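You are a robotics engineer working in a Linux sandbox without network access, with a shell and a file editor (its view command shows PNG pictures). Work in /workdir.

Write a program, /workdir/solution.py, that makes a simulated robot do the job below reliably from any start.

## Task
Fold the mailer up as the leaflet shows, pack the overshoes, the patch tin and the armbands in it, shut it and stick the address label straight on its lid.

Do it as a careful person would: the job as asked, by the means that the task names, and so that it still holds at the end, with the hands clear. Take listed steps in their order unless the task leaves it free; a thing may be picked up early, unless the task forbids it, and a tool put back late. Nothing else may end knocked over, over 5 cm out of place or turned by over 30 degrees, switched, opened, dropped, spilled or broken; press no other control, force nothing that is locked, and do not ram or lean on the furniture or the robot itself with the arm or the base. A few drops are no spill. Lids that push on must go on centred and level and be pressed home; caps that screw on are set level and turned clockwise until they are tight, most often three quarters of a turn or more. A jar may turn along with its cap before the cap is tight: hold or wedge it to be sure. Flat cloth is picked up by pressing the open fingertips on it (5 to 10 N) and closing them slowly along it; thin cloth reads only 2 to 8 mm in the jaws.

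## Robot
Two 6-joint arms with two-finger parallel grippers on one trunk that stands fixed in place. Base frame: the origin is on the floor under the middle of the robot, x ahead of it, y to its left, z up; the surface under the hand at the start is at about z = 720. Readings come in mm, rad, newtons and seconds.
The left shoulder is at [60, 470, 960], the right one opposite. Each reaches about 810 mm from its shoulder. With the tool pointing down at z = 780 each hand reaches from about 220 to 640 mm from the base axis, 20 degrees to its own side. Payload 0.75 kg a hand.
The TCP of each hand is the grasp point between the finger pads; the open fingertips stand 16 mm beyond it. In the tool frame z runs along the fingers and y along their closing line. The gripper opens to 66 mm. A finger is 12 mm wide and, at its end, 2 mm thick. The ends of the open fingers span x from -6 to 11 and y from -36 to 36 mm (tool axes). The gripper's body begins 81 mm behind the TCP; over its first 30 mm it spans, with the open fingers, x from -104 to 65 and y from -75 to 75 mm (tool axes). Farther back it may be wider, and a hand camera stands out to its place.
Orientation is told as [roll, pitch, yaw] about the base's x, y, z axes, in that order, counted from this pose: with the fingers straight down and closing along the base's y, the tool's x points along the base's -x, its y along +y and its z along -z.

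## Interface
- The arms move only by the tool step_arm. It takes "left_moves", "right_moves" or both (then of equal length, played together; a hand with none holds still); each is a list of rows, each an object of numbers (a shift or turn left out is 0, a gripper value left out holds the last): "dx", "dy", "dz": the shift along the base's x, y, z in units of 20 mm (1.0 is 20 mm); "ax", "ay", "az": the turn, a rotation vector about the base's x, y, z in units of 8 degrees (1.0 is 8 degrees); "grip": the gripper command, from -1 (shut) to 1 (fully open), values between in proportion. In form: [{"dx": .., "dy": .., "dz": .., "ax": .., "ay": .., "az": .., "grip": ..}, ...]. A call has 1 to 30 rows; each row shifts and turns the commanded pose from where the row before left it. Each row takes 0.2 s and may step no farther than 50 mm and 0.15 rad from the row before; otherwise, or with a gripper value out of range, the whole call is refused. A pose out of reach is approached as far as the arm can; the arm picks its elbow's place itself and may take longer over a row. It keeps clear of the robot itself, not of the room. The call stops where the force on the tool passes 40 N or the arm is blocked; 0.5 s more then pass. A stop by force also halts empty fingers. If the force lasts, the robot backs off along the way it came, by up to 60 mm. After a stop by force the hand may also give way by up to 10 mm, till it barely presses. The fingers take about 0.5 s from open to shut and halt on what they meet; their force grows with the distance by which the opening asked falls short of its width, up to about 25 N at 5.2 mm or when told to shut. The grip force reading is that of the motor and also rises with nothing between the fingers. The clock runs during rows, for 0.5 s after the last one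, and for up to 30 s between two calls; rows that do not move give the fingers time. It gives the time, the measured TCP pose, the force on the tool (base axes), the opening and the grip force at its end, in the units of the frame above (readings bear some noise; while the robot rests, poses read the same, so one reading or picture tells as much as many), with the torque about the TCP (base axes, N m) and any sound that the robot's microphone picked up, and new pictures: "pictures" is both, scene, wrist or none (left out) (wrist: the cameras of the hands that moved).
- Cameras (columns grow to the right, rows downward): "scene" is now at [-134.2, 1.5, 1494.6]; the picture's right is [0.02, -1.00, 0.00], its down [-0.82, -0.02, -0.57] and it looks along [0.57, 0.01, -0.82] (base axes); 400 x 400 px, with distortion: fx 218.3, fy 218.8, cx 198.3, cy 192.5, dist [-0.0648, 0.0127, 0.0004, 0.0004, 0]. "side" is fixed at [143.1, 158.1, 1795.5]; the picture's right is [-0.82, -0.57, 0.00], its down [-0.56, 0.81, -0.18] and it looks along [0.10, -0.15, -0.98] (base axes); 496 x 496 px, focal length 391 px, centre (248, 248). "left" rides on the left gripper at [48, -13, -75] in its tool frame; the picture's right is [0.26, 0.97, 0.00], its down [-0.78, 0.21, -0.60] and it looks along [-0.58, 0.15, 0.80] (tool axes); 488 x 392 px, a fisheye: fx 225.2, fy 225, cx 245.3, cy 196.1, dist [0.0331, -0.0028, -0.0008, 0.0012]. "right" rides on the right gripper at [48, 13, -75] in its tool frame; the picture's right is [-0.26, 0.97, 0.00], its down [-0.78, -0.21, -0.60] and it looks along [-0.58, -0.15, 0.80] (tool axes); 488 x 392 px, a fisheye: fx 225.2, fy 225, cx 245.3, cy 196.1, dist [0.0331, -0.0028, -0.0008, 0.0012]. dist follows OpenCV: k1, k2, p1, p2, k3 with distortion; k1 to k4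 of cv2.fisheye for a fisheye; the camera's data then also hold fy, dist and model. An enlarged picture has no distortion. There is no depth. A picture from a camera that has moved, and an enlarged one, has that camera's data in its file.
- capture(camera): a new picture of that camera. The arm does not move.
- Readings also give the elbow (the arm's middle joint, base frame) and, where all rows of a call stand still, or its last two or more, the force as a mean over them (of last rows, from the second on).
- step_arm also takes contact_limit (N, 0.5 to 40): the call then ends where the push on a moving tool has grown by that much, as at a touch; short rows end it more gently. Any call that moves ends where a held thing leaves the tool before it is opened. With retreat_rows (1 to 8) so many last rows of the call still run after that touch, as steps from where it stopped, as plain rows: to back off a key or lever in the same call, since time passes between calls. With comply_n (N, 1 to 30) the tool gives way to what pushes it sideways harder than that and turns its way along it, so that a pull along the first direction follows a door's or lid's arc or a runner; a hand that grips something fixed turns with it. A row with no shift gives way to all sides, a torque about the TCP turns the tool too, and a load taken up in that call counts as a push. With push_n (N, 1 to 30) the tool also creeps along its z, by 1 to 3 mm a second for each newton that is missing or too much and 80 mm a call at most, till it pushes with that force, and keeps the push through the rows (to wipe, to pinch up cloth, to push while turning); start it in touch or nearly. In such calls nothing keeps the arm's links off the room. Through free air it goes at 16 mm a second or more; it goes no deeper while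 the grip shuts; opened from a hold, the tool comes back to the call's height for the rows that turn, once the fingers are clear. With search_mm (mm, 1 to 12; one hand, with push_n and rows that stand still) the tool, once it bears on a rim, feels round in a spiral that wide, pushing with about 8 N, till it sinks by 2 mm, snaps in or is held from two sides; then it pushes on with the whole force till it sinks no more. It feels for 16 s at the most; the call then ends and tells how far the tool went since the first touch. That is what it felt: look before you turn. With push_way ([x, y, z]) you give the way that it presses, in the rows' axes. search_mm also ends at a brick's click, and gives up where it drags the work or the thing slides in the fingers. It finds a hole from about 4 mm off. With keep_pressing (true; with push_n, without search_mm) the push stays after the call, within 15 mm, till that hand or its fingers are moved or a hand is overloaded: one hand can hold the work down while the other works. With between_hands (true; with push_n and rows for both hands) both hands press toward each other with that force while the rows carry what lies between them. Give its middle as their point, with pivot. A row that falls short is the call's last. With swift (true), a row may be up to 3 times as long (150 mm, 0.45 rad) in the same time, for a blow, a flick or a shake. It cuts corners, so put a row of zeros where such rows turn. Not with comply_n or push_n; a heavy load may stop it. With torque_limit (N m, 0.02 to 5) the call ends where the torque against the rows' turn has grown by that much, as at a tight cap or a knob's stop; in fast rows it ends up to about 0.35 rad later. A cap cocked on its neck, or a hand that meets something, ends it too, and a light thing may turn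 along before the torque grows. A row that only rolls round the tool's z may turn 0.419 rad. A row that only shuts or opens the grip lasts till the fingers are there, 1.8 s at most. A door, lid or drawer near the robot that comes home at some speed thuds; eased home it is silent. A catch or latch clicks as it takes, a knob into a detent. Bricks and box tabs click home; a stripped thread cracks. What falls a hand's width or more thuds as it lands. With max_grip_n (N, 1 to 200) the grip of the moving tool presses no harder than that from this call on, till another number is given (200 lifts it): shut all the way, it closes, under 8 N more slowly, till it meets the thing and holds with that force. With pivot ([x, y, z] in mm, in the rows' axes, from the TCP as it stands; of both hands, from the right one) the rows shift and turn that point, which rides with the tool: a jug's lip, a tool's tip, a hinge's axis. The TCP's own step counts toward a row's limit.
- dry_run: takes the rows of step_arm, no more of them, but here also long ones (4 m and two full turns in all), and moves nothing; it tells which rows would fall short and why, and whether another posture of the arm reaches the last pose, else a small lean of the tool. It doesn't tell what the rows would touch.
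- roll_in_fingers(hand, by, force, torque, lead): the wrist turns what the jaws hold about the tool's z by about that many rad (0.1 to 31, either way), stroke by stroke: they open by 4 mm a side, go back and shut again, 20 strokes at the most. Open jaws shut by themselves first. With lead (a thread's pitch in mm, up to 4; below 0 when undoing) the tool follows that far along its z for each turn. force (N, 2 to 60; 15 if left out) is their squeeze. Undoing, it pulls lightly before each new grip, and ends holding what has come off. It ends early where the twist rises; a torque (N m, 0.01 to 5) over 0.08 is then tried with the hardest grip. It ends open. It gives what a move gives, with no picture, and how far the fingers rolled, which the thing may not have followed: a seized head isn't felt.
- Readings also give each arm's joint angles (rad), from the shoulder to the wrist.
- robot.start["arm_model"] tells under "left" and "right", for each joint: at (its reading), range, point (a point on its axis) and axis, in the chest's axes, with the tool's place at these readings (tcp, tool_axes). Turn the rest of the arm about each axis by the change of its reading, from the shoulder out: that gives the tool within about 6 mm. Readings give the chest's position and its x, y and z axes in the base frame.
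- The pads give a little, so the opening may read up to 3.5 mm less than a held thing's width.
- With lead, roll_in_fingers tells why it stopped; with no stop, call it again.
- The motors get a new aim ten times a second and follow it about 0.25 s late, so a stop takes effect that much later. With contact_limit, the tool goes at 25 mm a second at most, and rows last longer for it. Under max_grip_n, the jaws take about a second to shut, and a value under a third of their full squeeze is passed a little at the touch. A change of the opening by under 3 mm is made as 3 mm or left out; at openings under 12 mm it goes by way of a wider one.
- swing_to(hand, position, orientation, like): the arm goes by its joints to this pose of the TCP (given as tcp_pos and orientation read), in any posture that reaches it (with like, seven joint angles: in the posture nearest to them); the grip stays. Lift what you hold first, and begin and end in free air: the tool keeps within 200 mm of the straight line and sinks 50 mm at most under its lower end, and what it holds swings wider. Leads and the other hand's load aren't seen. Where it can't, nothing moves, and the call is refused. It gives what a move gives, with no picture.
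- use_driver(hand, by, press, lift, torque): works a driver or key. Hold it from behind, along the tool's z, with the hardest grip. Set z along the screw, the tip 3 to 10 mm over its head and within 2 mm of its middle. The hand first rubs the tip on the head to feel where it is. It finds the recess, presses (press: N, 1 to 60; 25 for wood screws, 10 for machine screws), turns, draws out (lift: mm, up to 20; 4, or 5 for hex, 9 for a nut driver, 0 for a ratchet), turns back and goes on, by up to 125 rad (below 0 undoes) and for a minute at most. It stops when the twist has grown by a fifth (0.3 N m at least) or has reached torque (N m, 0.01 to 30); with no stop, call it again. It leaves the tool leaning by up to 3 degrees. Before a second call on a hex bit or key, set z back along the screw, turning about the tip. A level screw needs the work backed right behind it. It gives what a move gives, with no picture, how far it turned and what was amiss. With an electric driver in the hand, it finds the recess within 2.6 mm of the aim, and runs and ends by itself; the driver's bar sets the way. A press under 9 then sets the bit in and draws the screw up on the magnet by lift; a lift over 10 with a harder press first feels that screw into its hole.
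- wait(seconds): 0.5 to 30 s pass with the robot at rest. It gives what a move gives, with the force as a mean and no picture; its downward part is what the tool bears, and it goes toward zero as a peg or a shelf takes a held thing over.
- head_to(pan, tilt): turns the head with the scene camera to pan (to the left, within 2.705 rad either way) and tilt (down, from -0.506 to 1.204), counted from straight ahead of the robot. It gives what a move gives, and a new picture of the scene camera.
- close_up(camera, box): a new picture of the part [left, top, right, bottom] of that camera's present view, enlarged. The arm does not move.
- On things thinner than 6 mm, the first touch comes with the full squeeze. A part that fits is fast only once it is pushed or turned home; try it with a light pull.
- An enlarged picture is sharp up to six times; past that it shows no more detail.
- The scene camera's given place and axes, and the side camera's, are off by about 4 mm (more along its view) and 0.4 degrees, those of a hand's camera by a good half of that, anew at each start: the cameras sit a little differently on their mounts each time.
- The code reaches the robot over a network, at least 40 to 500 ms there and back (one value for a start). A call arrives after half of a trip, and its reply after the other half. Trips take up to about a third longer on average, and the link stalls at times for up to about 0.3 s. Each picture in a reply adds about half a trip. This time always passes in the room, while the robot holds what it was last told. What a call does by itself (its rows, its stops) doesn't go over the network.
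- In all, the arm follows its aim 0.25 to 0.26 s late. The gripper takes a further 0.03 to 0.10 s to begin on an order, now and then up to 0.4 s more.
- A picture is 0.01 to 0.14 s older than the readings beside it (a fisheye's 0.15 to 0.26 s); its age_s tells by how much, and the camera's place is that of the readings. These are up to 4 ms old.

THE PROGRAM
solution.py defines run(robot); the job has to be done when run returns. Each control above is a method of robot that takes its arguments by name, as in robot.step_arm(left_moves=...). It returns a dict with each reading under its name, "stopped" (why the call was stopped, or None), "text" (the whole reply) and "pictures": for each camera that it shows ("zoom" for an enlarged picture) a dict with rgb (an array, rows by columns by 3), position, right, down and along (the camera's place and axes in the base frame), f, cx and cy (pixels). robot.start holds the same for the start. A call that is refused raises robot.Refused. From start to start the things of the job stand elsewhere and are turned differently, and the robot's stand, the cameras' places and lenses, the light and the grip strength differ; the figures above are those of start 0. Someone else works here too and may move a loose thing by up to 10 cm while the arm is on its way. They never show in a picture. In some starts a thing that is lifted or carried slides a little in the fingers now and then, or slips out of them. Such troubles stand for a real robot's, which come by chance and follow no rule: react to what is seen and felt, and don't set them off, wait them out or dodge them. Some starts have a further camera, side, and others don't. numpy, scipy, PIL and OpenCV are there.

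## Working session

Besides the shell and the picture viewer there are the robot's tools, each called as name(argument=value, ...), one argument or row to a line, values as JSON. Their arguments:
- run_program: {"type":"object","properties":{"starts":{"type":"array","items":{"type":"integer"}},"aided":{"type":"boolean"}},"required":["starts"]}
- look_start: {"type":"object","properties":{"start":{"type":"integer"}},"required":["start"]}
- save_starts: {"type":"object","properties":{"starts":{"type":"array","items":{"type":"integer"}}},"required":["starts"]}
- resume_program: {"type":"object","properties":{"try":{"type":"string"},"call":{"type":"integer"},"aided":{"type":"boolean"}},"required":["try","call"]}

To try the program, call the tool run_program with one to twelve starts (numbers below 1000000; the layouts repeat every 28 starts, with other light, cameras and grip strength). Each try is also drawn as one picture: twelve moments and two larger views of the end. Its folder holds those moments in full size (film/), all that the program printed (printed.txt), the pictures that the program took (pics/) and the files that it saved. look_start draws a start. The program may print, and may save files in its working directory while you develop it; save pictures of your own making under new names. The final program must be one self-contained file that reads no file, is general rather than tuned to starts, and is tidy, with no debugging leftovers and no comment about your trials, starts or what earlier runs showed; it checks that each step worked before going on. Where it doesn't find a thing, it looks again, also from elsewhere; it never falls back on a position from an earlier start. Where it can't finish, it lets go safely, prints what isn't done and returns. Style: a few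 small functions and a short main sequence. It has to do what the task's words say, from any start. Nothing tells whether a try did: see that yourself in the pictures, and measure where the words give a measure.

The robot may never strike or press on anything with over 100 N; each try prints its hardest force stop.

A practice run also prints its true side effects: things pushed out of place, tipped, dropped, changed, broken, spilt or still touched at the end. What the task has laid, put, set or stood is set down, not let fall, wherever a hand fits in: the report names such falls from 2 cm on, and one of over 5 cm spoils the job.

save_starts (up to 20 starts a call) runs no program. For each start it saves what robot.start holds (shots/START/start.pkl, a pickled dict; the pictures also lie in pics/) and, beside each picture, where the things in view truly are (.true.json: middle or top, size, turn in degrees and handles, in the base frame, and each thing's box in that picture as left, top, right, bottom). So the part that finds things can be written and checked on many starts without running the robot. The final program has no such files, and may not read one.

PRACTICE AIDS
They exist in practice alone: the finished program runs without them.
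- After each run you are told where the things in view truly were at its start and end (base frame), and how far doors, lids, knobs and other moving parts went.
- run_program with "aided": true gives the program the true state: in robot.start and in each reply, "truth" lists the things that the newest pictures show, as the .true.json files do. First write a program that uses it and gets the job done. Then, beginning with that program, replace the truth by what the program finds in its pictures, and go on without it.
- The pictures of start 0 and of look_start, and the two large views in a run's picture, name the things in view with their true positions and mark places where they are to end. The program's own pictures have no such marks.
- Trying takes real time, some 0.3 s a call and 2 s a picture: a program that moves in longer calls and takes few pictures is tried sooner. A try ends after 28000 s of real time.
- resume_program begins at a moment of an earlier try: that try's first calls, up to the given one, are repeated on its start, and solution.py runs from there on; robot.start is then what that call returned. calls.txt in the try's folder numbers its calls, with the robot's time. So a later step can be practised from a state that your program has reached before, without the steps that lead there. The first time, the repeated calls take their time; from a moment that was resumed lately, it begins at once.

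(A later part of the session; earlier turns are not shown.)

```bash
cd /workdir && cat src/d_box.py src/e_fold.py src/exp.py
```

```text
# ---------------------------------------------------------------- the mailer's panels

MID = 1.5       # height of the card's middle above the table


def both_halves(half):
    return half + [(-u, v) for u, v in half[::-1]]


def make_panels():
    """Each panel: its parent, a point on its crease, the crease's axis, and its outline as it lies flat."""
    panels = {
        "base": (None, (0, 0), (1, 0), both_halves([(93.3, -54), (93.3, 54)])),
        "front": ("base", (0, -54), (-1, 0), both_halves([(5.2, -107.1), (9.1, -111.1), (11.2, -116.7), (90, -116.7), (90, -54)])),
        "back": ("base", (0, 54), (1, 0), both_halves([(90, 54), (90, 117)])),
        "lid": ("back", (0, 117), (1, 0), both_halves([(82.3, 117), (82.3, 221.5)])),
        "flap": ("lid", (0, 221.5), (1, 0), both_halves([(77.2, 221.5), (77.1, 256.7), (75.6, 263.9), (71.7, 270.1), (64, 276), (55.8, 277.8)]))}
    ear = [(90, 57), (135.5, 57), (139.3, 61.1), (139.3, 98.7), (114.8, 113), (90, 114.7)]
    sides = {
        "front ear": ("front", 90, [(u, -v) for u, v in ear]),
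        "back ear": ("back", 90, ear),
        "wing": ("lid", 82.3, [(82.3, 119), (90.5, 120.6), (99.4, 124.3), (108, 130), (118.2, 139.8), (127.6, 151.5), (135.6, 164),
                               (135.5, 195.5), (82.3, 214.7)]),
        "outer": ("base", 93.3, [(93.3, -55.4), (156.6, -55.4), (156.6, 55.4), (93.3, 55.4)]),
        "top": ("outer", 156.6, [(156.6, -51.2), (163.2, -51), (163.2, 51), (156.6, 51.2)]),
        "inner": ("top", 163.2, [(163.2, -51), (223.5, -48), (223.5, 48), (163.2, 51)])}
    for hand, s in SIDE.items():
        for name, (parent, u, outline) in sides.items():
            panels[f"{hand} {name}"] = (parent if parent in panels else f"{hand} {parent}", (s * u, 0), (0, -s),
                                        [(s * a, b) for a, b in outline])
    return panels


PANELS = make_panels()


def panel_poses(place, angles):
    """For each panel, the frame that takes its flat coordinates (w = 0 on the card's middle) into the room."""
    poses = {"base": (place[0] + place[1] @ vec(0, 0, MID), place[1])}
    for name, (parent, point, axis, _) in PANELS.items():
        if parent:
            p, R = poses[parent]
            fold = turn(np.radians(angles.get(name, 0.0)) * vec(*axis, 0))
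            poses[name] = p + R @ (vec(*point, 0) - fold @ vec(*point, 0)), R @ fold
    return poses


MIRROR = np.diag([1.0, -1.0, 1.0])
OTHER = {"left": "right", "right": "left"}


def spot(rig, hand, point, aim, finger=0):
    """Fingertip pose at a point of the mailer, told as for the right hand and mirrored for the left.

    aim is as for tool(), with the lid's direction as azimuth 0; finger (1 or -1) puts that finger's inner edge there."""
    s, (at, B) = SIDE[hand], place_of(*rig.blank)
    R = aim if np.ndim(aim) == 2 else tool(*aim)
    R = rot_z(np.radians(rig.blank[2] + 90)) @ (R if s == 1 else MIRROR @ R @ MIRROR)
    return at + B @ (vec(*point) * [s, 1, 1]) - R[:, 1] * s * finger * rig.arms[hand].opening / 2, R


def arc(radius, angle, behind=0.0):
    """Distance from a crease and height of a point on a panel that has been raised by an angle."""
    a = np.radians(angle)
    return radius * np.cos(a) + behind * np.sin(a), MID + radius * np.sin(a) - behind * np.cos(a)


def on_panel(name, angles, u, v, w=0.0):
    """Point of a right-hand panel in the mailer's frame, and the panel's turn in the axes of an aim."""
    p, R = panel_poses(place_of(0, 0, 0, 0), angles)[name]
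    return p + R @ vec(u, v, w), rot_z(-np.pi / 2) @ R @ rot_z(np.pi / 2)


def outward(hand, point):
    """Level vector from a hand's shoulder to a point."""
    return (point - vec(60, -470 * SIDE[hand], 0)) * [1, 1, 0]


def shifted(pose, by):
    return pose[0] + by, pose[1]


def pressing(hand, pose, depth):
    """Where to aim so as to press down at a pose; a pressing arm creeps outward."""
    return shifted(pose, -depth * (vec(0, 0, 1) + 0.3 * unit(outward(hand, pose[0]))))


def touching(rig, hand, u, v, aim):
    """Pose of shut fingertips that rest on the flat card."""
    p, R = spot(rig, hand, (u, v, 3), aim)
    return p + [0, 0, 5 * abs(R[2, 0]) + 2.5 * abs(R[2, 1])], R


def press(rig, depth=12.0, **poses):
    """Come down on these poses from above and press."""
    rig.move(**{hand: [shifted(pose, vec(0, 0, z)) for z in (22, 5)] for hand, pose in poses.items()})
    rig.move(step=6, free=False, **{hand: pressing(hand, pose, depth) for hand, pose in poses.items()})


def backed(pose, mm):
    return shifted(pose, -mm * pose[1][:, 2])


def leave(rig, hand, back=0.0, up=0.0):
    """Draw a hand back along its fingers and upward, and take it aside."""
    rig.move(step=15, **{hand: shifted(backed(rig.arms[hand].pose(), back), vec(0, 0, up))})
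    rig.swing(**{hand: spot(rig, hand, (265, -40, 200), (0, 0, 60))})


def hold(rig, hand, u, v, aim, depth=12.0):
    """Press the card to the table with shut fingertips."""
    pose = touching(rig, hand, u, v, aim)
    rig.grip(**{hand: 0})
    rig.swing(**{hand: shifted(backed(pose, 50), vec(0, 0, 70))})
    press(rig, depth, **{hand: pose})


def drag(rig, goal, points):
    """Slide the mailer to a place with the shut fingertips of both hands, set on these points of it."""
    def tips(place):
        at, B = place_of(*place)
        return {hand: (at + B @ vec(*points[hand], 4), tool(0, 0, -90 * s)) for hand, s in SIDE.items()}

    rig.grip(left=0, right=0)
    start = tips(rig.blank)
    rig.swing(**{hand: shifted(pose, vec(0, 0, 100)) for hand, pose in start.items()})
    press(rig, 9, **start)
    first = {hand: rig.arms[hand].pose()[0] - start[hand][0] for hand in SIDE}
    way = [tips(place) for place in np.linspace(rig.blank, goal, 5)[1:]]
    rig.move(step=8, free=False, **{hand: [pressing(hand, w[hand], 9) for w in way] for hand in SIDE})
    for _ in range(2):
        lag = {hand: (way[-1][hand][0] + first[hand] - rig.arms[hand].pose()[0]) * [1, 1, 0] for hand in SIDE}
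        note('lag', lag)
        if max(np.linalg.norm(d) for d in lag.values()) > 3:
            rig.move(step=5, free=False, **{hand: shifted(rig.arms[hand].goal, lag[hand]) for hand in SIDE})
    rig.move(step=10, **{hand: [shifted(rig.arms[hand].pose(), vec(0, 0, z)) for z in (3, 60)] for hand in SIDE})
    rig.blank = np.array(goal, float)


def lift(rig, hand, height=40.0):
    """Raise a hand straight up from where it is."""
    rig.move(step=10, **{hand: shifted(rig.arms[hand].pose(), vec(0, 0, height))})


def pry(rig, hand, point, radius, aim, finger, upto=40, push=16.0):
    """Raise a flat panel by pushing on its edge. point(d, z) lies d from the crease at height z."""
    def at(d, z):
        return spot(rig, hand, point(d, z), aim, finger)
    rig.move(**{hand: [at(radius + 8, 30), at(radius + 8, 7)]})
    rig.settle(hand, within=2)
    rig.move(step=5, free=False, **{hand: [at(radius + 8, -3), at(radius - push, -2)]})
    rig.move(step=4, free=False, **{hand: [at(*(vec(*arc(radius, angle, 2)) - [push, 0])) for angle in range(8, upto + 1, 8)]})
# ---------------------------------------------------------------- folding

def raise_back_wall(rig):
    """Pry the lid's left wing up, take it in the jaws and stand the back wall up by it."""
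    def left(*args):
        return spot(rig, "left", *args)

    def wing(back, fold, depth=25):
        p, R = on_panel("right wing", {"back": back, "right wing": fold}, 82.3 + depth, 178)
        return left(p, R @ rot_z(np.radians(back / 10)) @ tool(90, 90, 0))

    rig.grip(left=66)
    rig.swing(left=left((145, 180, 70), (90, 12, 0), -1))
    hold(rig, "right", 30, 180, (70, 33, 70))
    look(rig)
    pry(rig, "left", lambda d, z: (82.3 + d, 180, z), 53.3, (90, 12, 0), -1)
    rig.move(left=[left((135, 180, 45), (90, 25, 0), -1), left((152, 180, 15), (90, 55, 0), -1)])
    look(rig)
    rig.move(left=left((148, 178, 4), (90, 55, 0), -1))
    rig.move(step=8, free=False, left=left((104, 178, 3), (90, 55, 0), -1))
    lift(rig, "right")
    hold(rig, "right", 20, -5, (0, 10, -90))
    look(rig)
    rig.move(step=5, free=False, jaws={"left": 14}, left=wing(0, 44))
    rig.grip(left=0)
    rig.move(step=10, free=False, left=[wing(b, 44 - 0.8 * b) for b in range(10, 81, 10)])
    rig.call("wait", seconds=8)
    rig.move(step=10, free=False, left=[wing(65, -10), wing(50, 0)])
    rig.grip(left=25)
    rig.angles["back"] = 38
    rig.move(left=wing(50, 3, 85))
    leave(rig, "left", 20, 30)
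    leave(rig, "right", 20, 80)


def on_wall(rig, wall, angle, u, radius, aim, finger=0):
    """Pose of the left fingertips on the outer face of the front or back wall."""
    v = (54 + radius) * (1 if wall == "back" else -1)
    return spot(rig, "left", on_panel(wall, {wall: angle}, u, v, -5)[0], aim, finger)


def set_crease(rig, wall, way):
    """With the right hand on the right side, push a wall far over and keep it there, so that it will stand upright."""
    lift(rig, "right", 25)
    hold(rig, "right", 152, -20, (30, 40, 75), 16)
    rig.move(step=10, free=False, left=way[1:])
    for depth in (22, 25):
        rig.move(step=4, free=False, left=shifted(way[-1], vec(0, 0, -depth)))
        rig.call("wait", seconds=5)
        rep(rig, depth, 'left')
    rig.move(step=12, free=False, left=way[::-1])
    rig.angles[wall] = 88


def crease_back_wall(rig):
    way = [on_wall(rig, "back", *w) for w in (
        (45, 60, 125, (95, 68, 95)), (70, 55, 105, (105, 65, 110)), (90, 55, 90, (110, 58, 120)), (105, 55, 78, (108, 53, 120)),
        (128, 50, 64, (105, 48, 120)), (140, 45, 64, (102, 40, 120)), (153, 40, 64, (100, 34, 120)))]
    outside = on_wall(rig, "back", 28, 165, 135, (90, 64, 90))
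    rig.grip(left=0)
    rig.swing(left=shifted(outside, vec(0, 0, 40)))
    hold(rig, "right", 0, -30, (15, 38, 90), 14)
    look(rig)
    rig.move(step=10, left=[outside, on_wall(rig, "back", 28, 62, 135, (90, 64, 90))])
    rig.move(step=10, free=False, left=way[:4] + way[2::-1])
    rep(rig,'pass1')
    set_crease(rig, "back", way)
    leave(rig, "left", 120)
    leave(rig, "right", 20, 80)


def crease_front_wall(rig):
    def edge(d, z):
        return spot(rig, "left", (42, -54 - d, z), (0, 10, -90), -1)

    rig.grip(left=66)
    rig.swing(left=edge(60, 110))
    hold(rig, "right", 50, -12, (90, 30, 180))
    look(rig)
    pry(rig, "left", lambda d, z: (42, -54 - d, z), 62.7, (0, 10, -90), -1)
    rep(rig,'pried','left',-1)
    rig.move(left=[edge(60, 45), edge(72, 30), edge(72, 8)])
    look(rig)
    rig.move(step=6, free=False, left=[edge(*vec(*arc(63, a)) - (4, 14)) for a in (25, 40, 55, 70, 85)])
    rep(rig,'up','left',-1)
    rig.move(left=[edge(30, 45), edge(60, 35)])
    rig.grip(left=34)
    look(rig)
    way = [on_wall(rig, "front", a, 42, r, (5, lean, -85), -1) for a, r, lean in (
        (35, 66, 10), (55, 55, 12), (75, 52, 15), (100, 52, 20), (125, 54, 25), (140, 56, 28), (153, 58, 28))]
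    rig.move(left=way[0])
    set_crease(rig, "front", way)
    leave(rig, "left", 0, 90)


# the fingertips' way round an ear: its angle, their distance from its crease, their height and their aim
EAR_WAYS = {
    "back": ((-35, 44, 38, (117, 35, 86)), (0, 44, 38, (108, 27, 76)), (30, 43, 38, (95, 31, 59)), (60, 42, 38, (79, 37, 64)),
             (90, 41, 38, (80, 47, 69)), (120, 40, 34, (80, 57, 69)), (145, 40, 32, (76, 59, 71)), (168, 40, 30, (72, 60, 64))),
    "front": tuple((a, 39, 28, (0, 3, 180)) for a in (-40, 0, 35, 70, 100, 130, 168))}


def fold_ear(rig, hand, wall):
    """Swing an ear round its crease and keep it there for a while."""
    name, sign = f"right {wall} ear", 1 if wall == "back" else -1
    poses = [spot(rig, hand, on_panel(name, {wall: 90, name: a}, 90 + r, sign * (54 + z), -6)[0], aim) for a, r, z, aim in EAR_WAYS[wall]]
    rig.swing(**{hand: shifted(backed(poses[0], 40), vec(0, 0, 70))})
    rig.move(step=15, **{hand: poses[0]})
    rig.move(step=8, free=False, **{hand: poses[1:]})
    rig.call("wait", seconds=6)
    rep(rig,name,hand)
    rig.move(step=10, **{hand: poses[-2:-6:-1]})
    rig.angles[f"{hand} {wall} ear"] = 90
    leave(rig, hand, 20, 60)
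    look(rig)


def fold_ears(rig):
    for hand in ("left", "right"):
        if hand == "right":
            leave(rig, "right", 20, 80)
            hold(rig, "left", 152, -20, (30, 40, 75), 16)
        look(rig)
        for wall in EAR_WAYS:
            fold_ear(rig, hand, wall)
    leave(rig, "left", 20, 80)
def run(robot):
    robot=Recorder(robot); rig=restore(robot,'028_start9','raised')
    try:
        drag(rig,place_at(rig,380),{'left':(-125,-28),'right':(125,-28)}); look(rig); checkpoint(rig,'dragged')
        crease_back_wall(rig); look(rig); checkpoint(rig,'back')
        crease_front_wall(rig); look(rig); checkpoint(rig,'front')
        fold_ears(rig); look(rig); checkpoint(rig,'ears')
    except Exception: traceback.print_exc()
    finally: dev_save()
```

```bash
cd /workdir && cat src/c_vis.py
```

```text
# ---------------------------------------------------------------- cameras and edges

AXES = ("right", "down", "along")


def project(pic, points):
    """Pixel positions of points."""
    d = np.asarray(points, float) - pic["position"]
    x, y, z = (d @ pic[k] for k in AXES)
    k = pic.get("dist")
    if pic.get("model") == "fisheye":
        r = np.hypot(x, y) + 1e-9
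        t = np.arctan2(r, z)
        s = t * (1 + t**2 * (k[0] + t**2 * (k[1] + t**2 * (k[2] + t**2 * k[3])))) / r
    else:
        z = np.maximum(z, 1e-3)
        r2 = np.minimum((x * x + y * y) / (z * z), 3.0)
        s = (1.0 if k is None else 1 + r2 * (k[0] + r2 * k[1])) / z
    return np.stack([pic["cx"] + pic["f"] * s * x, pic["cy"] + pic.get("fy", pic["f"]) * s * y], -1)


def nudged(pic, by):
    """The same picture with its camera shifted (mm) and turned (degrees)."""
    R = turn(np.radians(by[3:6]))
    return {**pic, "position": pic["position"] + by[:3], **{k: R @ pic[k] for k in AXES}}


def carried(pic, pose):
    """A picture whose camera is given in the frame 'pose', with the camera in the outer frame."""
    return {**pic, "position": pose[0] + pose[1] @ pic["position"], **{k: pose[1] @ pic[k] for k in AXES}}


def inverse(pose):
    return -pose[1].T @ pose[0], pose[1].T


def sample(image, at):
    """Image values at pixel positions; NaN outside."""
    if image.ndim == 3:
        return np.stack([sample(image[..., k], at) for k in range(image.shape[2])], -1)
    return map_coordinates(image, [at[..., 1], at[..., 0]], order=1, cval=np.nan)


def smooth(pic):
    if "smooth" not in pic:
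        pic["smooth"] = cv2.GaussianBlur(pic["rgb"].astype(np.float32), (0, 0), 0.7)
    return pic["smooth"]


def tealness(rgb):
    """About 0.25 on the card, near 0 on grey and black things, about -0.35 on wood."""
    return (rgb[..., 1] - rgb[..., 0]) / (rgb[..., 1] + rgb[..., 0] + 12)


def seek_edges(pic, points, along, outward, reach, score):
    """Search across model edges for the best step in the picture: its place, the direction searched, and success."""
    at = project(pic, points)
    t = project(pic, points + along) - at
    n = unit(np.c_[t[:, 1], -t[:, 0]])
    n *= np.where(((project(pic, points + outward) - at) * n).sum(1) < 0, -1, 1)[:, None]
    s = np.arange(-reach - 3, reach + 3.1, 0.5)
    strip = sample(smooth(pic), at[:, None] + s[:, None] * n[:, None])
    s = s[6:-6]
    step = np.nan_to_num(score(strip[:, :-12], strip[:, 4:-8], strip[:, 8:-4], strip[:, 12:]))
    step *= 1 - 0.4 * np.abs(s) / reach
    best = step.max(1)
    weight = np.maximum(step - 0.6 * best[:, None], 0) * (np.abs(s - s[step.argmax(1), None]) < 2)
    return at + ((weight @ s) / (weight.sum(1) + 1e-9))[:, None] * n, n, best > 1


def card_to_wood(deep, inner, outer, far):
    return (tealness(inner) - tealness(outer)) / 0.1 * (tealness(deep) > 0.08) * (tealness(far) < -0.12)


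def dark_to_light(deep, inner, outer, far):
    return np.linalg.norm(outer - inner, axis=-1) / 10 * (deep.max(-1) < 100) * (outer.max(-1) > inner.max(-1))


def fit_edges(views, guess, spread, reaches, score):
    """Fit parameters to edges. views(x) lists (picture, points, along, outward); spread is the guess's uncertainty.

    Gives the parameters, the square root of their information, and the count of edge points that agree."""
    x = guess = np.array(guess, float)
    for reach in reaches:
        found = [seek_edges(*view, reach, score) for view in views(x)]

        def misfit(x):
            off = [((project(view[0], view[1][ok]) - at[ok]) * n[ok]).sum(1) for view, (at, n, ok) in zip(views(x), found)]
            return np.concatenate(off)

        for _ in range(3):
            off = misfit(x)
            slope = np.stack([(misfit(x + 0.01 * e) - off) / 0.01 for e in np.eye(len(x))], 1)
            weight = 1 / np.sqrt(1 + (off / max(0.5, reach / 5)) ** 2)
            A = np.vstack([slope * weight[:, None], np.diag(1 / np.asarray(spread, float))])
            x = x - np.linalg.lstsq(A, np.r_[off * weight, (x - guess) / spread], rcond=None)[0]
    return x, np.linalg.qr(slope * weight[:, None], mode="r"), int((np.abs(misfit(x)) < 1).sum())


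def top_view(pic, xs, ys, z):
    """The picture as seen from above on a level plane, indexed [x, y]."""
    x, y = np.meshgrid(xs, ys, indexing="ij")
    return sample(smooth(pic), project(pic, np.stack([x, y, np.full_like(x, z)], -1)))


def scene_zoom(rig, point, half):
    """An enlarged picture of the head's camera around a point, with its calibrated pose."""
    whole = rig.scene
    u, v = project(whole, point)
    size = whole["rgb"].shape[0]
    w = np.clip(whole["f"] * half / ((point - whole["position"]) @ whole["along"]), size / 12, size / 2)
    u, v = np.clip([u, v], w, size - w)
    box = [int(round(k)) for k in (u - w, v - w, u + w, v + w)]
    return nudged(rig.call("close_up", camera="scene", box=box)["pictures"]["zoom"], rig.scene_error)


def hand_picture(rig, hand):
    """A picture of a hand's camera, with the camera given from the fingertips in tool axes."""
    reply = rig.call("wait", seconds=0.5)
    pic = rig.call("capture", camera=hand)["pictures"][hand]
    R = Rotation.from_euler("xyz", reply[hand + "_orientation"]).as_matrix() @ DOWN
    return carried(pic, inverse((reply[hand + "_tcp_pos"] + R @ TIP, R)))


def hand_look(rig, hand):
    """A picture of a hand's camera, with its calibrated pose."""
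    arm = rig.arms[hand]
    pic = nudged(hand_picture(rig, hand), arm.mount)
    return carried(pic, arm.pose())


# ---------------------------------------------------------------- the flat blank, and calibration on it

SHEET = 722.0   # height at which the flat card's edges show
HALF_CUT = [(0, -106), (5.2, -107.1), (9.1, -111.1), (11.2, -116.7), (90, -116.7), (92, -114.5), (114.7, -113),
            (139.3, -98.6), (139.3, -61.1), (135.5, -57), (156.7, -55.4), (156.8, -51.2), (223.4, -48), (223.5, -39),
            (226.4, -36.5), (226.4, -20), (223.5, -17), (223.5, 17), (226.4, 20), (226.4, 36.5), (223.5, 39),
            (223.4, 48), (156.8, 51.2), (156.7, 55.4), (135.5, 57), (139.3, 61.1), (139.3, 98.8), (114.8, 113),
            (91.7, 114.7), (90.5, 120.6), (99.4, 124.3), (108, 130), (118.2, 139.8), (127.6, 151.5), (135.6, 164),
            (135.5, 195.5), (82.8, 214.7), (82.6, 221.6), (77.2, 222), (77.1, 256.7), (75.6, 263.9), (71.7, 270.1),
            (64, 276), (55.8, 277.8)]
CUT = np.array(HALF_CUT + [(-u, v) for u, v in HALF_CUT[:0:-1]], float)
SLOTS = [np.array([(84.1, 17.1), (84.1, 39.5), (88.8, 39.5), (88.8, 17.1)]) * [a, b] for a in (1, -1) for b in (1, -1)]


def place_of(x, y, yaw, z=TABLE):
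    """Frame of the mailer: u to its right, v toward the lid, w up from the table; yaw in degrees."""
    return vec(x, y, z), rot_z(np.radians(yaw))


def rim(polygon, step=4.0, hole=False):
    """Points along a flat polygon's sides, with the sides' directions and outward normals."""
    after = np.roll(polygon, -1, 0)
    sense = np.sign((polygon[:, 0] * after[:, 1] - after[:, 0] * polygon[:, 1]).sum()) * (-1 if hole else 1)
    rows = []
    for a, b in zip(polygon, after):
        n, t = int(np.linalg.norm(b - a) / step), unit(b - a)
        rows += [[(*(a + (k + 0.5) / n * (b - a)), 0), (*t, 0), (t[1] * sense, -t[0] * sense, 0)] for k in range(n)]
    return np.array(rows).transpose(1, 0, 2)


def put(edges, pose):
    return edges[0] @ pose[1].T + pose[0], edges[1] @ pose[1].T, edges[2] @ pose[1].T


BLANK_EDGES = np.concatenate([rim(CUT)] + [rim(slot, hole=True) for slot in SLOTS], 1)


def finger_edges(gap):
    """The three straight outlines of each finger that its camera sees, from the fingertips."""
    lines = [((4.87, 2.5, 0), (8.2, 16.8, -40), (1, 1, 0)), ((4.87, 0, 0), (-9.7, 0, 0), (0, -1, 1)),
             ((-4.84, 0, 0), (-17.9, 4.9, -50), (-1, -1, 0))]
    rows = [np.array([vec(*a) + t * vec(*d) + [0, gap / 2, 0], unit(vec(*d)), unit(vec(*n))]) * [1, s, 1]
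            for s in (1, -1) for a, d, n in lines for t in np.linspace(0.15, 0.9, 7)]
    return np.array(rows).transpose(1, 0, 2)


def search_blank(pic):
    """Rough place of the flat blank in a picture, and how well it fits."""
    xs, ys = np.arange(-100.0, 900, 5), np.arange(-700.0, 700, 5)
    teal = np.nan_to_num(tealness(top_view(pic, xs, ys, SHEET)))
    votes = ((teal > 0.08) * 1.0 - (teal < -0.12)).astype(np.float32)
    best = (-np.inf,)
    for yaw in range(-180, 180, 3):
        shape = np.zeros((129, 129), np.uint8)
        corners = CUT @ rot_z(np.radians(yaw))[:2, :2].T / 5 + 64
        cv2.fillPoly(shape, [np.round(corners[:, ::-1] * 16).astype(np.int32)], 1, shift=4)
        pattern = 2.0 * shape - cv2.dilate(shape, np.ones((7, 7), np.uint8))
        match = cv2.matchTemplate(votes, pattern.astype(np.float32), cv2.TM_CCORR) / np.abs(pattern).sum()
        i, j = np.unravel_index(match.argmax(), match.shape)
        best = max(best, (match[i, j], xs[i + 64], ys[j + 64], yaw))
    return vec(*best[1:]), best[0]


def fit_blank(pics, guess, reaches=(10, 5, 3)):
    def views(x):
        return [(pic, *put(BLANK_EDGES, place_of(*x, SHEET))) for pic in pics]
    x, _, count = fit_edges(views, guess, [20, 20, 8], reaches, card_to_wood)
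    return x, count


def camera_on_blank(pics, blank, spread, reaches):
    """Pose of a camera in the blank's frame, from its pictures of the blank, and that pose's weight."""
    pics = [carried(pic, inverse(place_of(*blank, SHEET))) for pic in pics]
    x, weight, count = fit_edges(lambda x: [(nudged(pic, x), *BLANK_EDGES) for pic in pics], np.zeros(6), spread,
                                 reaches, card_to_wood)
    return (nudged(pics[0], x), weight) if count > 70 else None


def camera_misfit(pic, blank, seen):
    pic = carried(pic, inverse(place_of(*blank, SHEET)))
    axes, seen_axes = (np.stack([p[k] for k in AXES], 1) for p in (pic, seen[0]))
    off = np.r_[pic["position"] - seen[0]["position"], np.degrees(turn_of(axes @ seen_axes.T))]
    noise = np.diag([0.3, 0.3, 0.3, 0.1, 0.1, 0.1]) ** 2 + np.linalg.inv(seen[1].T @ seen[1] + 1e-6 * np.eye(6))
    return np.linalg.solve(np.linalg.cholesky(noise), off)


def solve_errors(rig, blank, scene_pics, shots):
    """One fit of the blank's place and of the errors of both arms and all cameras. shots: (hand, q, gap, picture)."""
    scene = camera_on_blank(scene_pics, blank, [8, 8, 8, 0.8, 0.8, 0.8], (6, 3, 3))
    seen, mounts = [], {}
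    for hand, arm in rig.arms.items():
        own = [(q, gap, pic) for h, q, gap, pic in shots if h == hand]
        mounts[hand] = fit_edges(lambda x: [(nudged(pic, x), *finger_edges(gap)) for _, gap, pic in own], np.zeros(6),
                                 [4, 4, 4, 0.3, 0.3, 0.3], (14, 6, 3), dark_to_light)[:2]
        for q, _, pic in own:
            fit = camera_on_blank([carried(nudged(pic, mounts[hand][0]), arm.pose(q))], blank, [15, 15, 15, 5, 5, 5],
                                  (40, 25, 12, 6, 3, 3))
            if fit:
                seen.append((hand, q, pic, fit))
    if scene is None or any(sum(s[0] == hand for s in seen) < 4 for hand in SIDE):
        return None
    spread = np.r_[[30, 30, 10], [4, 4, 4, 0.4, 0.4, 0.4], ([1.5, 1, 1, 4, 3, 3] + [4] * 3 + [0.5] * 3 + [3] * 3 + [0.3] * 3) * 2]
    start = np.r_[blank, np.zeros(42)]

    def misfit(x):
        out = [(x - start) / spread, camera_misfit(nudged(scene_pics[0], x[3:9]), x[:3], scene)]
        for k, (hand, arm) in enumerate(rig.arms.items()):
            arm.set_errors(x[9 + 18 * k:27 + 18 * k])
            out.append(mounts[hand][1] @ (arm.mount - mounts[hand][0]) / 2)
        for hand, q, pic, fit in seen:
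            arm = rig.arms[hand]
            out.append(camera_misfit(carried(nudged(pic, arm.mount), arm.pose(q)), x[:3], fit))
        return np.concatenate(out)

    x = least_squares(misfit, start, x_scale=spread, max_nfev=8).x
    x = least_squares(misfit, x, x_scale=spread, loss="soft_l1", f_scale=2, max_nfev=8).x
    left_over = np.sqrt(np.mean(misfit(x)[len(x):] ** 2))
    rig.scene_error = x[3:9]
    note("calibration", len(seen), round(left_over, 2), x[:9], "\n", x[9:27], "\n", x[27:])
    return x[:3] if left_over < 3 else None


REST = {"left": (vec(270, 470, 960), tool()), "right": (vec(270, -470, 960), tool())}
# fingertips from the blank's middle (x, y to the hand's own side, z), and the tool's azimuth, lean and yaw
SURVEY = [((70, 170, 170), (0, 0, 0)), ((40, 130, 130), (110, 35, 60)), ((30, 90, 110), (70, 22, 110)),
          ((60, 150, 120), (120, 45, 140)), ((110, 130, 150), (10, 30, 40)), ((90, 100, 120), (60, 20, -30)),
          ((40, 170, 200), (60, 0, 70))]


def calibrate(rig):
    """Find the blank and take the arms' and cameras' errors from pictures of it."""
    rig.swing(**REST)
    rig.scene = rig.call("head_to", pan=0.0, tilt=1.0)["pictures"]["scene"]
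    rig.scene_error = np.zeros(6)
    blank, match = search_blank(scene_zoom(rig, vec(380, 0, TABLE), 480))
    note("search", blank, match)
    at, R = place_of(*blank)
    blank, _ = fit_blank([scene_zoom(rig, at + R @ vec(0, 80, 0), 290)], blank)
    tiles = [scene_zoom(rig, at + R @ vec(u, v, 0), 150) for u, v in ((-120, 10), (120, 10), (0, 190))]
    shots = []
    for hand, s in SIDE.items():
        for (x, y, z), (toward, lean, yaw) in SURVEY:
            goal = vec(320 + x, 0.5 * blank[1] - s * y, TABLE + z), tool(s * toward, lean, s * yaw)
            if rig.arms[hand].solve(*goal) is not None:
                rig.swing(**{hand: goal})
                pic = hand_picture(rig, hand)
                shots.append((hand, rig.arms[hand].q, rig.arms[hand].gap, pic))
        rig.swing(**{hand: REST[hand]})
    blank = solve_errors(rig, blank, tiles, shots)
    for arm in rig.arms.values():
        arm.goal = arm.pose()
    return blank
```

```bash
cd /workdir && cat src/dev.py tools/fake.py tools/plan.py tools/last.sh tools/mk.sh; ls runs | tail -5; ls runs/029_start9 | head -20
```

```text
# ---------------------------------------------------------------- development harness
import pickle, time, traceback, os, copy
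np.set_printoptions(precision=1, suppress=True, linewidth=200)
LOG = []; NOTE = []
def note(*a):
    NOTE.append(f"[{BASE + len(LOG)}] " + " ".join(str(x) for x in a))
BASE = 0
class Recorder:
    def __init__(s, robot):
        s._r = robot; s.start = robot.start; s.Refused = robot.Refused
    def __getattr__(s, name):
        def f(**kw):
            t = time.time(); r = getattr(s._r, name)(**kw)
            LOG.append((name, kw, r, time.time() - t))
            extra = [l for l in r['text'].split('\n') if not l.startswith(('left_', 'right_', 'time', 'chest', 'head', 'left joints', 'right joints', 'taken', 'truth')) and 'of its own' not in l]
            if extra or r['stopped']: note('  TEXT', extra, r['stopped'])
            return r
        return f
def dev_save():
    pickle.dump(LOG, open('log.pkl', 'wb')); open('notes.txt', 'w').write('\n'.join(NOTE) + '\n')
def checkpoint(rig, name):
    r = rig.robot; rig.robot = None
    pickle.dump((BASE + len(LOG), rig.__dict__ | {'arms': {h: a.__dict__ for h, a in rig.arms.items()}}), open(f'cp_{name}.pkl', 'wb')); rig.robot = r
    note('CHECKPOINT', name); print('cp', name, BASE + len(LOG))
def restore(robot, run, name):
    global BASE
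    BASE, d = pickle.load(open(f'/workdir/runs/{run}/cp_{name}.pkl', 'rb'))
    rig = Rig.__new__(Rig); rig.__dict__.update(d); rig.robot = robot
    for h, a in d['arms'].items():
        arm = Arm.__new__(Arm); arm.__dict__.update(a); rig.arms[h] = arm
    return rig
def dbg(rig, point, half=130, cam='side', tag=''):
    """debug picture; also notes the truth"""
    if cam == 'side':
        pic = rig.side; u, v = project(pic, point); w = max(42, pic['f'] * half / ((point - pic['position']) @ pic['along']))
        u, v = np.clip([u, v], w, 496 - w)
        r = rig.call('close_up', camera='side', box=[int(u - w), int(v - w), int(u + w), int(v + w)])
    else:
        scene_zoom(rig, point, half); r = LOG[-1][2]
    note(tag, truth_line(r))
    return r
def truth_line(r):
    T = r.get('truth') or []
    sh = lambda n: ''.join(w[0].upper() if w in ('left', 'right') else w[:2] for w in n.split()[1:])
    return ' '.join([f"{sh(t['name'])}={t['now']:.0f}" for t in T if 'now' in t and abs(t['now']) > 0.6] + [f"{t['name']}@{t['centre']},{t['yaw']},{t.get('tilt')}" for t in T if t['name'] == 'mailer'])
def true_state(rig, tag=None, half=150):
    """box pose (calibrated frame) and hinge angles from the truth of a side zoom"""
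    r = dbg(rig, vec(*rig.blank[:2], 760), half, tag=tag or '')
    T = {t['name']: t for t in r['truth']}
    piv = {'mailer': (0, 0), 'mailer front wall': (0, -54), 'mailer back wall': (0, 54), 'mailer left outer wall': (-93.3, 0), 'mailer right outer wall': (93.3, 0)}
    have = [n for n in piv if n in T]
    if 'mailer' in T:
        m = T['mailer']
        f = lambda x: np.r_[np.concatenate([(rot_z(np.radians(x[2]))[:2, :2] @ piv[n] + x[:2] - np.array(T[n].get('pivot', T[n]['centre'])[:2])) for n in have]), x[2] - m['yaw']]
        x = least_squares(f, np.r_[m['centre'][:2], m['yaw']]).x
        if not hasattr(rig, 'true_off'): rig.true_off = rig.blank - x; note('true_off', rig.true_off)
        rig.blank = x + rig.true_off
    rig.true_things = getattr(rig, 'true_things', {}) | {t[0]: t for t in true_things(r['truth'])}
    rig.true = getattr(rig, 'true', {}) | {TRUE_NAMES[n[7:]]: t['now'] for n, t in T.items() if 'now' in t}
    return rig.true
TRUE_NAMES = {'front wall': 'front', 'back wall': 'back', 'lid': 'lid', 'tuck flap': 'flap'}
for _h in SIDE:
    for _a, _b in (('front ear',) * 2, ('back ear',) * 2, ('lid wing', 'wing'), ('outer wall', 'outer'), ('wall top', 'top'), ('inner wall', 'inner')):
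        TRUE_NAMES[f'{_h} {_a}'] = f'{_h} {_b}'
PARTS = {'rail': ((-26, -75, -127), (19, 75, -95)), 'd405': ((-112, -23, -152), (-58, 23, -100)), 'mount': ((-58, -15, -166), (-24, 15, -116)),
         'fish': ((33, -24, -104), (61, 24, -80)), 'stalk': ((16, -21, -126), (56, 21, -101)), 'motor': ((-32, -37, -186), (24, 37, -127)), 'wrist': ((-38, -36, -250), (30, 36, -186))}
def _surf(lo, hi, d=12):
    g = np.stack(np.meshgrid(*[np.linspace(a, b, max(2, int((b - a) / d) + 1)) for a, b in zip(lo, hi)], indexing='ij'), -1).reshape(-1, 3)
    return g[((g == lo) | (g == hi)).any(1)]
PART_PTS = {k: _surf(*v) for k, v in PARTS.items()}
def finger_pts(gap, s):
    out = []
    for d in list(np.arange(0, 71, 3.5)) + [82, 95]:
        e = min(d, 68)
        for x in np.linspace(-4.85 - .36 * e, 4.85 + .2 * e, 4):
            for y in (min(.1 * d, 7), 2.5 + .42 * e): out.append((x, s * (gap / 2 + y), -d))
    return np.array(out)
def box_dist(P, lo, hi):
    q = np.abs(P - (np.array(lo) + hi) / 2) - (np.array(hi) - lo) / 2
    return np.linalg.norm(np.maximum(q, 0), axis=-1) + np.minimum(q.max(-1), 0)
def poly_dist(P, poly):
    A = np.array(poly, float); B = np.roll(A, -1, 0); d = B - A
    w = P[:, None, :2] - A; t = np.clip((w * d).sum(-1) / (d * d).sum(-1), 0, 1)
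    e = np.linalg.norm(w - t[..., None] * d, axis=-1).min(1)
    cross = ((A[:, 1] > P[:, None, 1]) != (B[:, 1] > P[:, None, 1])) & (P[:, None, 0] < A[:, 0] + w[..., 1] * d[:, 0] / (d[:, 1] + 1e-9))
    return np.hypot(np.where(cross.sum(1) % 2, 0, e), np.maximum(np.abs(P[:, 2]) - 1.5, 0))
def clearances(poses, gaps, qs=None, panels=None, things=(), fingers=False, only=None, far=30):
    """poses: hand -> fingertip pose. Returns sorted list of (distance, what)"""
    out = []; W = {}
    for h, (p, R) in poses.items():
        W[h] = {k: v @ R.T + p for k, v in PART_PTS.items()}
        W[h]['finger'] = np.vstack([finger_pts(gaps[h], s) for s in (1, -1)]) @ R.T + p
        if qs and qs.get(h) is not None:
            pts = chain(h, qs[h])[2]; d = unit(pts[3] - pts[2]); a = unit(np.cross(d, [0, 0, 1])); b = np.cross(d, a)
            W[h]['fore'] = np.array([pts[2] + t * (pts[3] - pts[2]) + 36 * (i * a + j * b) for t in np.linspace(0, 1, 16) for i, j in ((1, 0), (-1, 0), (0, 1), (0, -1), (.8, .8), (-.8, .8), (.8, -.8), (-.8, -.8))])
    pc = {n: (p + R @ vec(*np.mean(PANELS[n][3], 0), 0), np.linalg.norm(np.array(PANELS[n][3]) - np.mean(PANELS[n][3], 0), axis=1).max()) for n, (p, R) in (panels or {}).items()}
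    for h in (only or poses):
        for k, P in W[h].items():
            m = P.mean(0); rad = np.linalg.norm(P - m, axis=1).max() + far
            if k != 'finger': out.append((P[:, 2].min() - TABLE, f'{h} {k}-table'))
            if m[0] - rad < 182 and m[2] - rad < 835: out.append((box_dist(P, (-400, -700, 800), (182, 700, 835)).min(), f'{h} {k}-deck'))
            for n, c, size, yaw in things:
                if P[:, 2].min() < c[2] + size[2] / 2 + far and np.linalg.norm(m - c) < rad + np.linalg.norm(size) / 2:
                    out.append((box_dist((P - c) @ rot_z(np.radians(yaw)), -np.array(size) / 2, np.array(size) / 2).min(), f'{h} {k}-{n}'))
            if panels and (fingers or k != 'finger'):
                for n, (p, R) in panels.items():
                    if np.linalg.norm(m - pc[n][0]) < rad + pc[n][1]:
                        L = (P - p) @ R; L = L[np.abs(L[:, 2]) < far + 2]
                        if len(L): out.append((poly_dist(L, PANELS[n][3]).min(), f'{h} {k}-{n}'))
            for o, (p, R) in poses.items():
                if o != h and np.linalg.norm(m - p + 125 * R[:, 2]) < rad + 135:
                    L = (P - p) @ R
                    for k2, (lo, hi) in PARTS.items(): out.append((box_dist(L, lo, hi).min(), f'{h} {k}-{o} {k2}'))
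    if len(poses) == 2 and np.linalg.norm(poses['left'][0] - poses['right'][0]) < 200:
        out.append((np.linalg.norm(W['left']['finger'][::3, None] - W['right']['finger'][None, ::3], axis=-1).min(), 'finger-finger'))
    return sorted(out)
def true_things(T):
    out = []
    for t in T:
        if t['name'] in ('overshoes', 'patch tin', 'armbands', 'small order board', 'label feeder'): out.append((t['name'], np.array(t['centre']), t['size'], t['yaw']))
    return out
FINGERS = True
def caller():
    import sys
    f = sys._getframe(2); st = []; sw = f.f_code.co_name == 'swing'
    while f:
        if f.f_code.co_name not in ('_checked', 'move', 'swing', 'run', '<module>', 'settle', 'one', 'f') and 'sol' in f.f_code.co_filename: st.append(f'{f.f_code.co_name}:{f.f_lineno}')
        f = f.f_back
    return '<'.join(st[:2]) + (' swing' if sw else '')
_play = Rig.play
def _checked(self, paths, jaws={}, **args):
    worst = {}; who = caller()
    n = len(next(iter(paths.values())))
    for k in sorted(set(list(range(0, n, 2)) + [n - 1])):
        qs = {h: paths[h][k] if h in paths else a.q for h, a in self.arms.items()}
        for d, w in clearances({h: a.pose(qs[h]) for h, a in self.arms.items()}, {h: a.opening + (jaws.get(h, a.opening) - a.opening) * k / n for h, a in self.arms.items()}, qs, panels=panel_poses(place_of(*self.blank), self.angles) if hasattr(self,'angles') and self.blank is not None else None, things=list(getattr(self, 'true_things', {}).values()), only=list(paths), far=8, fingers=who.endswith('swing'))[:3]:
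            if d < 6 and not ('finger-' in w and w.split('-')[1] in ('overshoes', 'patch tin', 'armbands', 'small order board')): worst[w] = min(worst.get(w, 99), round(d))
    for h, P in paths.items():
        m = min(abs(q[4]) for q in P)
        if m < 0.15: worst[h + ' q5'] = round(float(m), 2)
    if worst: note('  CLEAR', who, {k.replace('right','R').replace('left','L'): v for k, v in worst.items()})
    return _play(self, paths, jaws, **args)
if globals().get('CHECK', True): Rig.play = _checked
def where(rig, hand, finger=0):
    a = rig.arms[hand]; p, R = a.pose(); at, B = place_of(*rig.blank)
    return B.T @ (p + R[:, 1] * SIDE[hand] * finger * a.gap / 2 - at) * [SIDE[hand], 1, 1]
def rep(rig, tag, hand=None, finger=0, half=170):
    if hand: note(tag, where(rig, hand, finger), rig.arms[hand].force, round(rig.arms[hand].gap, 1))
    return true_state(rig, '     ' if hand else tag, half)
def look(rig, tag='look'):
    rig.angles = true_state(rig, tag, 200)
def obstacles(rig):
    out = []
    for n in ('small order board', 'label feeder'):
        _, c, size, yaw = rig.true_things[n]
        P = np.array([[1, 1], [1, -1], [-1, -1], [-1, 1]]) * np.array(size[:2]) / 2 @ rot_z(np.radians(yaw))[:2, :2].T + c[:2]
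        out.append(rim(P, 5.0)[0][:, :2])
    return out
def place_at(rig, x):
    board, feeder = obstacles(rig)
    def edge(P, s):
        d = np.maximum(np.abs(P[:, 0] - x) - 55, 0)
        return (s * P[:, 1] + 1.5 * d).min() * s
    hi, lo = edge(board, 1) - 226, edge(feeder, -1) + 226
    m = min(45, (hi - lo) / 2)
    return vec(x, np.clip(0, lo + m, hi - m), -90)

_joints = Arm.joints
def _joints2(self, pose, near=None):
    q = _joints(self, pose, near); e = np.degrees(apart(self.pose(q), pose)[1])
    if e > 6: note('  CLEAR', caller(), {self.hand[0].upper() + ' leant': -round(e)})
    return q
Arm.joints = _joints2
"""offline check of the moves: python3 tools/fake.py 'code using rig' layouts..."""
import sys,pickle,subprocess,collections,multiprocessing
subprocess.run('sh /workdir/tools/mk.sh',shell=True,cwd='/workdir')
src=open('/workdir/solution.py').read(); exec(compile(src,'/workdir/solution.py','exec'))
sys.path.insert(0,'/workdir/tools'); from layouts import things as lay_things, rect
def _play(self,paths,jaws={},**a):
    for h,P in paths.items():
        arm=self.arms[h]; arm.q=arm.aim=P[-1]; p,R=arm.pose()
        if p[2]<TABLE+3:
            q=arm.solve(vec(p[0],p[1],TABLE+3),R,arm.q)
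            if q is not None: arm.q=q
        self.rows+=len(P)/len(paths)
    for h,mm in jaws.items(): self.arms[h].opening=self.arms[h].gap=mm
Arm.learn=lambda s:None
def _call(s,name,**k):
    for a in s.arms.values(): a.gap=a.opening
    s.rows+=k.get('seconds',0)*5+4
Rig.call=_call
def look(rig,*a,**k): pass
def rep(*a,**k): pass
def checkpoint(*a): pass
def one(arg):
    code,s=arg; NOTE.clear()
    class R: start=pickle.load(open(f'/workdir/shots/{s}/start.pkl','rb'))
    rig=Rig(R); T,o=lay_things(s); rig.true_things=o; rig.angles={}; rig.rows=0; rig.T=T
    rig.blank=vec(*T['mailer']['centre'][:2],T['mailer']['yaw'])
    for h,a in rig.arms.items(): a.q=a.aim=a.joints(REST[h]); a.goal=REST[h]
    try: exec(code,globals(),{'rig':rig,'s':s})
    except Trouble as e: note('  CLEAR',caller_of(e),{'TROUBLE '+str(e)[:30]:-99})
    return s,list(NOTE),rig.rows/5
def caller_of(e): return '>'.join(f'{f.name}:{f.lineno}' for f in [f for f in traceback.extract_tb(e.__traceback__) if f.name not in('move','swing','joints','<dictcomp>','<module>','one')][-2:])
if __name__=='__main__':
    L=[int(x) for x in sys.argv[2:]] or [0,3,9,12,20,27]
    with multiprocessing.Pool() as P: res=P.map(one,[(sys.argv[1],s) for s in L])
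    W=collections.defaultdict(lambda:collections.defaultdict(list))
    for s,notes,t in res:
        for n in notes:
            if 'CLEAR' in n:
                head,d=n.split('CLEAR ')[1].split(' {',1)
                for k,v in eval('{'+d).items(): W[head][k].append((v,s))
    for head,d in W.items(): print(head,'; '.join(f"{k} {min(v)[0]}@{min(v)[1]}x{len({s for _,s in v})}" for k,v in d.items()))
    print('time',round(max(t for _,_,t in res)))
import sys, itertools
CHECK=False
import glob
for f in sorted(glob.glob('/workdir/src/[a-d]_*.py'))+['/workdir/src/dev.py']: exec(open(f).read())
from scipy.spatial import cKDTree
def bpose(box, hand, point, aim, finger=0, gap=0):
    s=SIDE[hand]; at,B=place_of(*box)
    R=rot_z(np.radians(box[2]+90))@(aim if np.ndim(aim)==2 and s==1 else np.diag([1,-1,1])@aim@np.diag([1,-1,1]) if np.ndim(aim)==2 else tool(s*aim[0],aim[1],s*aim[2]))
    return at+B@(vec(*point)*[s,1,1])-R@vec(0,s*finger*gap/2,0),R
def slabs(box,feeder=232,goods=245):
    at,B=place_of(*box)
    return [('FEEDER',at+B@vec(feeder+150,120,37.5),[300,330,75],box[2]),('GOODS',at+B@vec(-goods-150,60,13),[300,500,26],box[2])]
def ik(hand,pose,near=None):
    q=joints_for(hand,pose[0]-pose[1]@TIP,pose[1],near)
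    if q is None: return None,-1
    w=pose[0]-pose[1]@(TIP+[0,0,HAND])-vec(60,-470*SIDE[hand],960)
    return q,min(604-np.linalg.norm(w),5+100*np.min(np.minimum(q-LIMITS[0],LIMITS[1]-q)[[0,1,3,4,5]]))
def frame(box,angles,things=None,show=3,tag='',**hands):
    poses={h:bpose(box,h,*a) for h,a in hands.items()}; gaps={h:(a[3] if len(a)>3 else 0) for h,a in hands.items()}
    iks={h:ik(h,p) for h,p in poses.items()}
    c=clearances(poses,gaps,{h:v[0] for h,v in iks.items()},panel_poses(place_of(*box),angles),slabs(box) if things is None else things)
    if show: print(tag,{h[0]:round(v[1]) for h,v in iks.items()},[(round(d),w.replace('right','R').replace('left','L')) for d,w in c[:show]])
    return min(c[0][0],min(v[1] for v in iks.values()))
def panel_cloud(box,angles,d=7):
    out=[]
    for n,(p,R) in panel_poses(place_of(*box),angles).items():
        poly=np.array(PANELS[n][3],float); g=np.stack(np.meshgrid(np.arange(poly[:,0].min(),poly[:,0].max(),d),np.arange(poly[:,1].min(),poly[:,1].max(),d),[0]),-1).reshape(-1,3)
        g=np.vstack([g[poly_dist(g,poly)==0],rim(poly,3.0)[0]]); out.append(g@R.T+p)
    return np.vstack(out)
BODY=np.vstack([_surf(*v,d=20) for v in PARTS.values()])
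def search(boxes,hand,frames,aims,top=6,other=None,slab={},fingerw=True):
    """frames: list of (angles, point, finger, gap); one aim for all"""
    pre=[]
    for box in boxes:
        for angles,point,finger,gap in frames:
            cloud=panel_cloud(box,angles)
            if other:
                p,R=bpose(box,'left' if hand=='right' else 'right',*other); cloud=np.vstack([cloud,np.vstack(list(PART_PTS.values())+[finger_pts(0,1),finger_pts(0,-1)])@R.T+p])
            F=np.vstack([finger_pts(gap,s) for s in (1,-1)]); F=F[F[:,2]<-20][::2]
            pre.append((box,cKDTree(cloud),point,finger,gap,F,slabs(box,**slab)))
    res=[]; cut=-99
    for aim in aims:
        worst=(99,'')
        for k,(box,tree,point,finger,gap,F,things) in enumerate(pre):
            p,R=bpose(box,hand,point,aim,finger,gap); m=ik(hand,(p,R))[1]
            if m<5: worst=(-99,'ik'); break
            P=BODY@R.T+p
            c=[(m,'ik'),(P[:,2].min()-TABLE,'table'),(box_dist(P,(-400,-700,800),(182,700,835)).min(),'deck')]+[(box_dist((P-c)@rot_z(np.radians(y)),-np.array(sz)/2,np.array(sz)/2).min(),n) for n,c,sz,y in things]
            if min(c)[0]>cut:
                L=(tree.data-p)@R; c.append((min(box_dist(L,lo,hi).min() for lo,hi in PARTS.values())-1.5,'panel'))
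                if fingerw: c.append(((tree.query(F@R.T+p)[0].min()-3)*4+2,'finger'))
            worst=min(worst,(min(c)[0],min(c)[1]+str(k)))
            if worst[0]<cut: break
        if worst[0]>cut:
            res.append((round(worst[0],1),aim,worst[1])); res.sort(key=lambda r:-r[0]); res=res[:top]
            if len(res)==top: cut=res[-1][0]
    return res
def aims(towards=range(-30,200,15),leans=range(0,76,10),yaws=range(-180,180,15)):
    return [(t,l,y) for l in leans for t in (towards if l else [0]) for y in yaws]
def on_panel(name,angles,u,v,w=0):
    P=panel_poses((vec(0,0,0),np.eye(3)),angles)[name]; B=rot_z(-np.pi/2); return P[0]+P[1]@vec(u,v,w),B@P[1]@B.T
def pr(tag,res): print(tag,[(float(a),b,c) for a,b,c in res])

def show(tag,boxes,angles,**hands):
    """angles are for the true left/right names"""
    out=[]
    for box in boxes:
        poses={h:bpose(box,h,*a) for h,a in hands.items()}; gaps={h:(a[3] if len(a)>3 else 0) for h,a in hands.items()}
        iks={h:ik(h,x) for h,x in poses.items()}
        c=clearances(poses,gaps,{h:v[0] for h,v in iks.items()},panel_poses(place_of(*box),angles),slabs(box))
        out.append(' '.join(f"{h[0]}{v[1]:.0f}"+('' if v[0] is None else '('+','.join(f'{x:.1f}' for x in v[0][3:])+')') for h,v in iks.items())+f" {c[0][0]:.0f} "+c[0][1].replace('right','R').replace('left','L'))
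    print(tag,' | '.join(out))
def score(boxes,hand,fr,aim,things,other=None):
    angles,point,finger,gap=fr; worst=(99,'')
    for box in boxes:
        p,R=bpose(box,hand,point,aim,finger,gap); q,m=ik(hand,(p,R))
        poses={hand:(p,R)}; gaps={hand:gap}
        if other:
            o='left' if hand=='right' else 'right'; poses[o]=bpose(box,o,*other); gaps[o]=0
        c=clearances(poses,gaps,{hand:q},panel_poses(place_of(*box),angles),things(box),only=[hand],far=20)
        c=[x for x in c if not ('finger-' in x[1] and 'finger-finger' not in x[1] and 'deck' not in x[1] and 'FEEDER' not in x[1] and 'GOODS' not in x[1])]
        worst=min(worst,c[0],(m,'ik'))
    return worst
def chain_search(boxes,hand,frames,aim,things=slabs,other=None,cap=15,pen=0.06):
    """greedy: each frame's aim is refined from the one before"""
    out=[]
    for fr in frames:
        start=np.array(aim,float); f=lambda a: min(cap,score(boxes,hand,fr,tuple(a),things,other)[0])-pen*np.linalg.norm((a-start)*[.7,1,.7])
        best=start.copy(); fb=f(best)
        for st in (12,6,3):
            for _ in range(6):
                cands=[best+st*np.array(d)*[1.3,.6,1.3] for d in itertools.product((-1,0,1),repeat=3) if 0<sum(map(abs,d))<3]
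                v=[f(c) for c in cands]; k=int(np.argmax(v))
                if v[k]<=fb+.05: break
                best,fb=cands[k],v[k]
        aim=tuple(int(round(x)) for x in best); sc=score(boxes,hand,fr,aim,things,other); print('  ',np.round(fr[1]),aim,round(sc[0],1),sc[1]); out.append(aim)
    return out
def opt_path(boxes,hand,mk,way,things=slabs,other=None,cap=14,iters=500,free=None,seed=0):
    """way: list of (params..., aim); mk(*params) -> frame. Random local search on the aims."""
    rng=np.random.default_rng(seed); P=np.array([w[:-1] for w in way],float); A=np.array([w[-1] for w in way],float); n=len(way)
    def seg(A,k):
        worst=(99,''); tot=0
        R0,R1=tool(*A[k]),tool(*A[k+1])
        for t in ((0,.33,.67,1) if k==n-2 else (0,.33,.67)):
            R=turn(t*turn_of(R1@R0.T))@R0; o=other(*(P[k]+t*(P[k+1]-P[k]))) if callable(other) else other
            sc=score(boxes,hand,mk(*(P[k]+t*(P[k+1]-P[k]))),R,things,o); worst=min(worst,sc); tot+=max(0,cap-sc[0])**2
        return tot+np.degrees(np.linalg.norm(turn_of(R1@R0.T)))**2*0.02,worst
    S=[seg(A,k) for k in range(n-1)]
    for it in range(iters):
        k=rng.integers(n); m=min(n,k+rng.integers(1,3)); B=A.copy(); B[k:m]+=np.round(rng.normal(size=3)*[9,4,12]*rng.choice([.4,1,1.6]))
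        if free and not all(free(j,B[j]) for j in range(k,m)): continue
        ks=range(max(0,k-1),min(n-1,m)); new={j:seg(B,j) for j in ks}
        if sum(v[0] for v in new.values())<sum(S[j][0] for j in ks):
            A=B
            for j in ks: S[j]=new[j]
    print(', '.join(str(tuple(w[:-1])+(tuple(int(x) for x in a),)) for w,a in zip(way,A)))
    print([(round(float(s[1][0])),s[1][1].replace('right ','').replace('left ','L')) for s in S])
cd /workdir; d=runs/$(ls runs|tail -1); echo $d; cat $d/notes.txt | cut -c1-220 | sed 's/mailer@//' | awk '{ if ($0 ~ /^\[[0-9]+\]       /) { sub(/^\[[0-9]+\] +/," | "); printf "%s", $0 } else printf "\n%s", $0 } END {print ""}'
cd /workdir; cat src/[a-z]_*.py src/dev.py src/exp.py > solution.py; python3 -c "import ast;ast.parse(open('solution.py').read())"
025_start9
026_start9
027_start9
028_start9
029_start9
calls.txt
cp_back.pkl
cp_dragged.pkl
film
film.png
log.pkl
notes.txt
pics
printed.txt
solution.py
```

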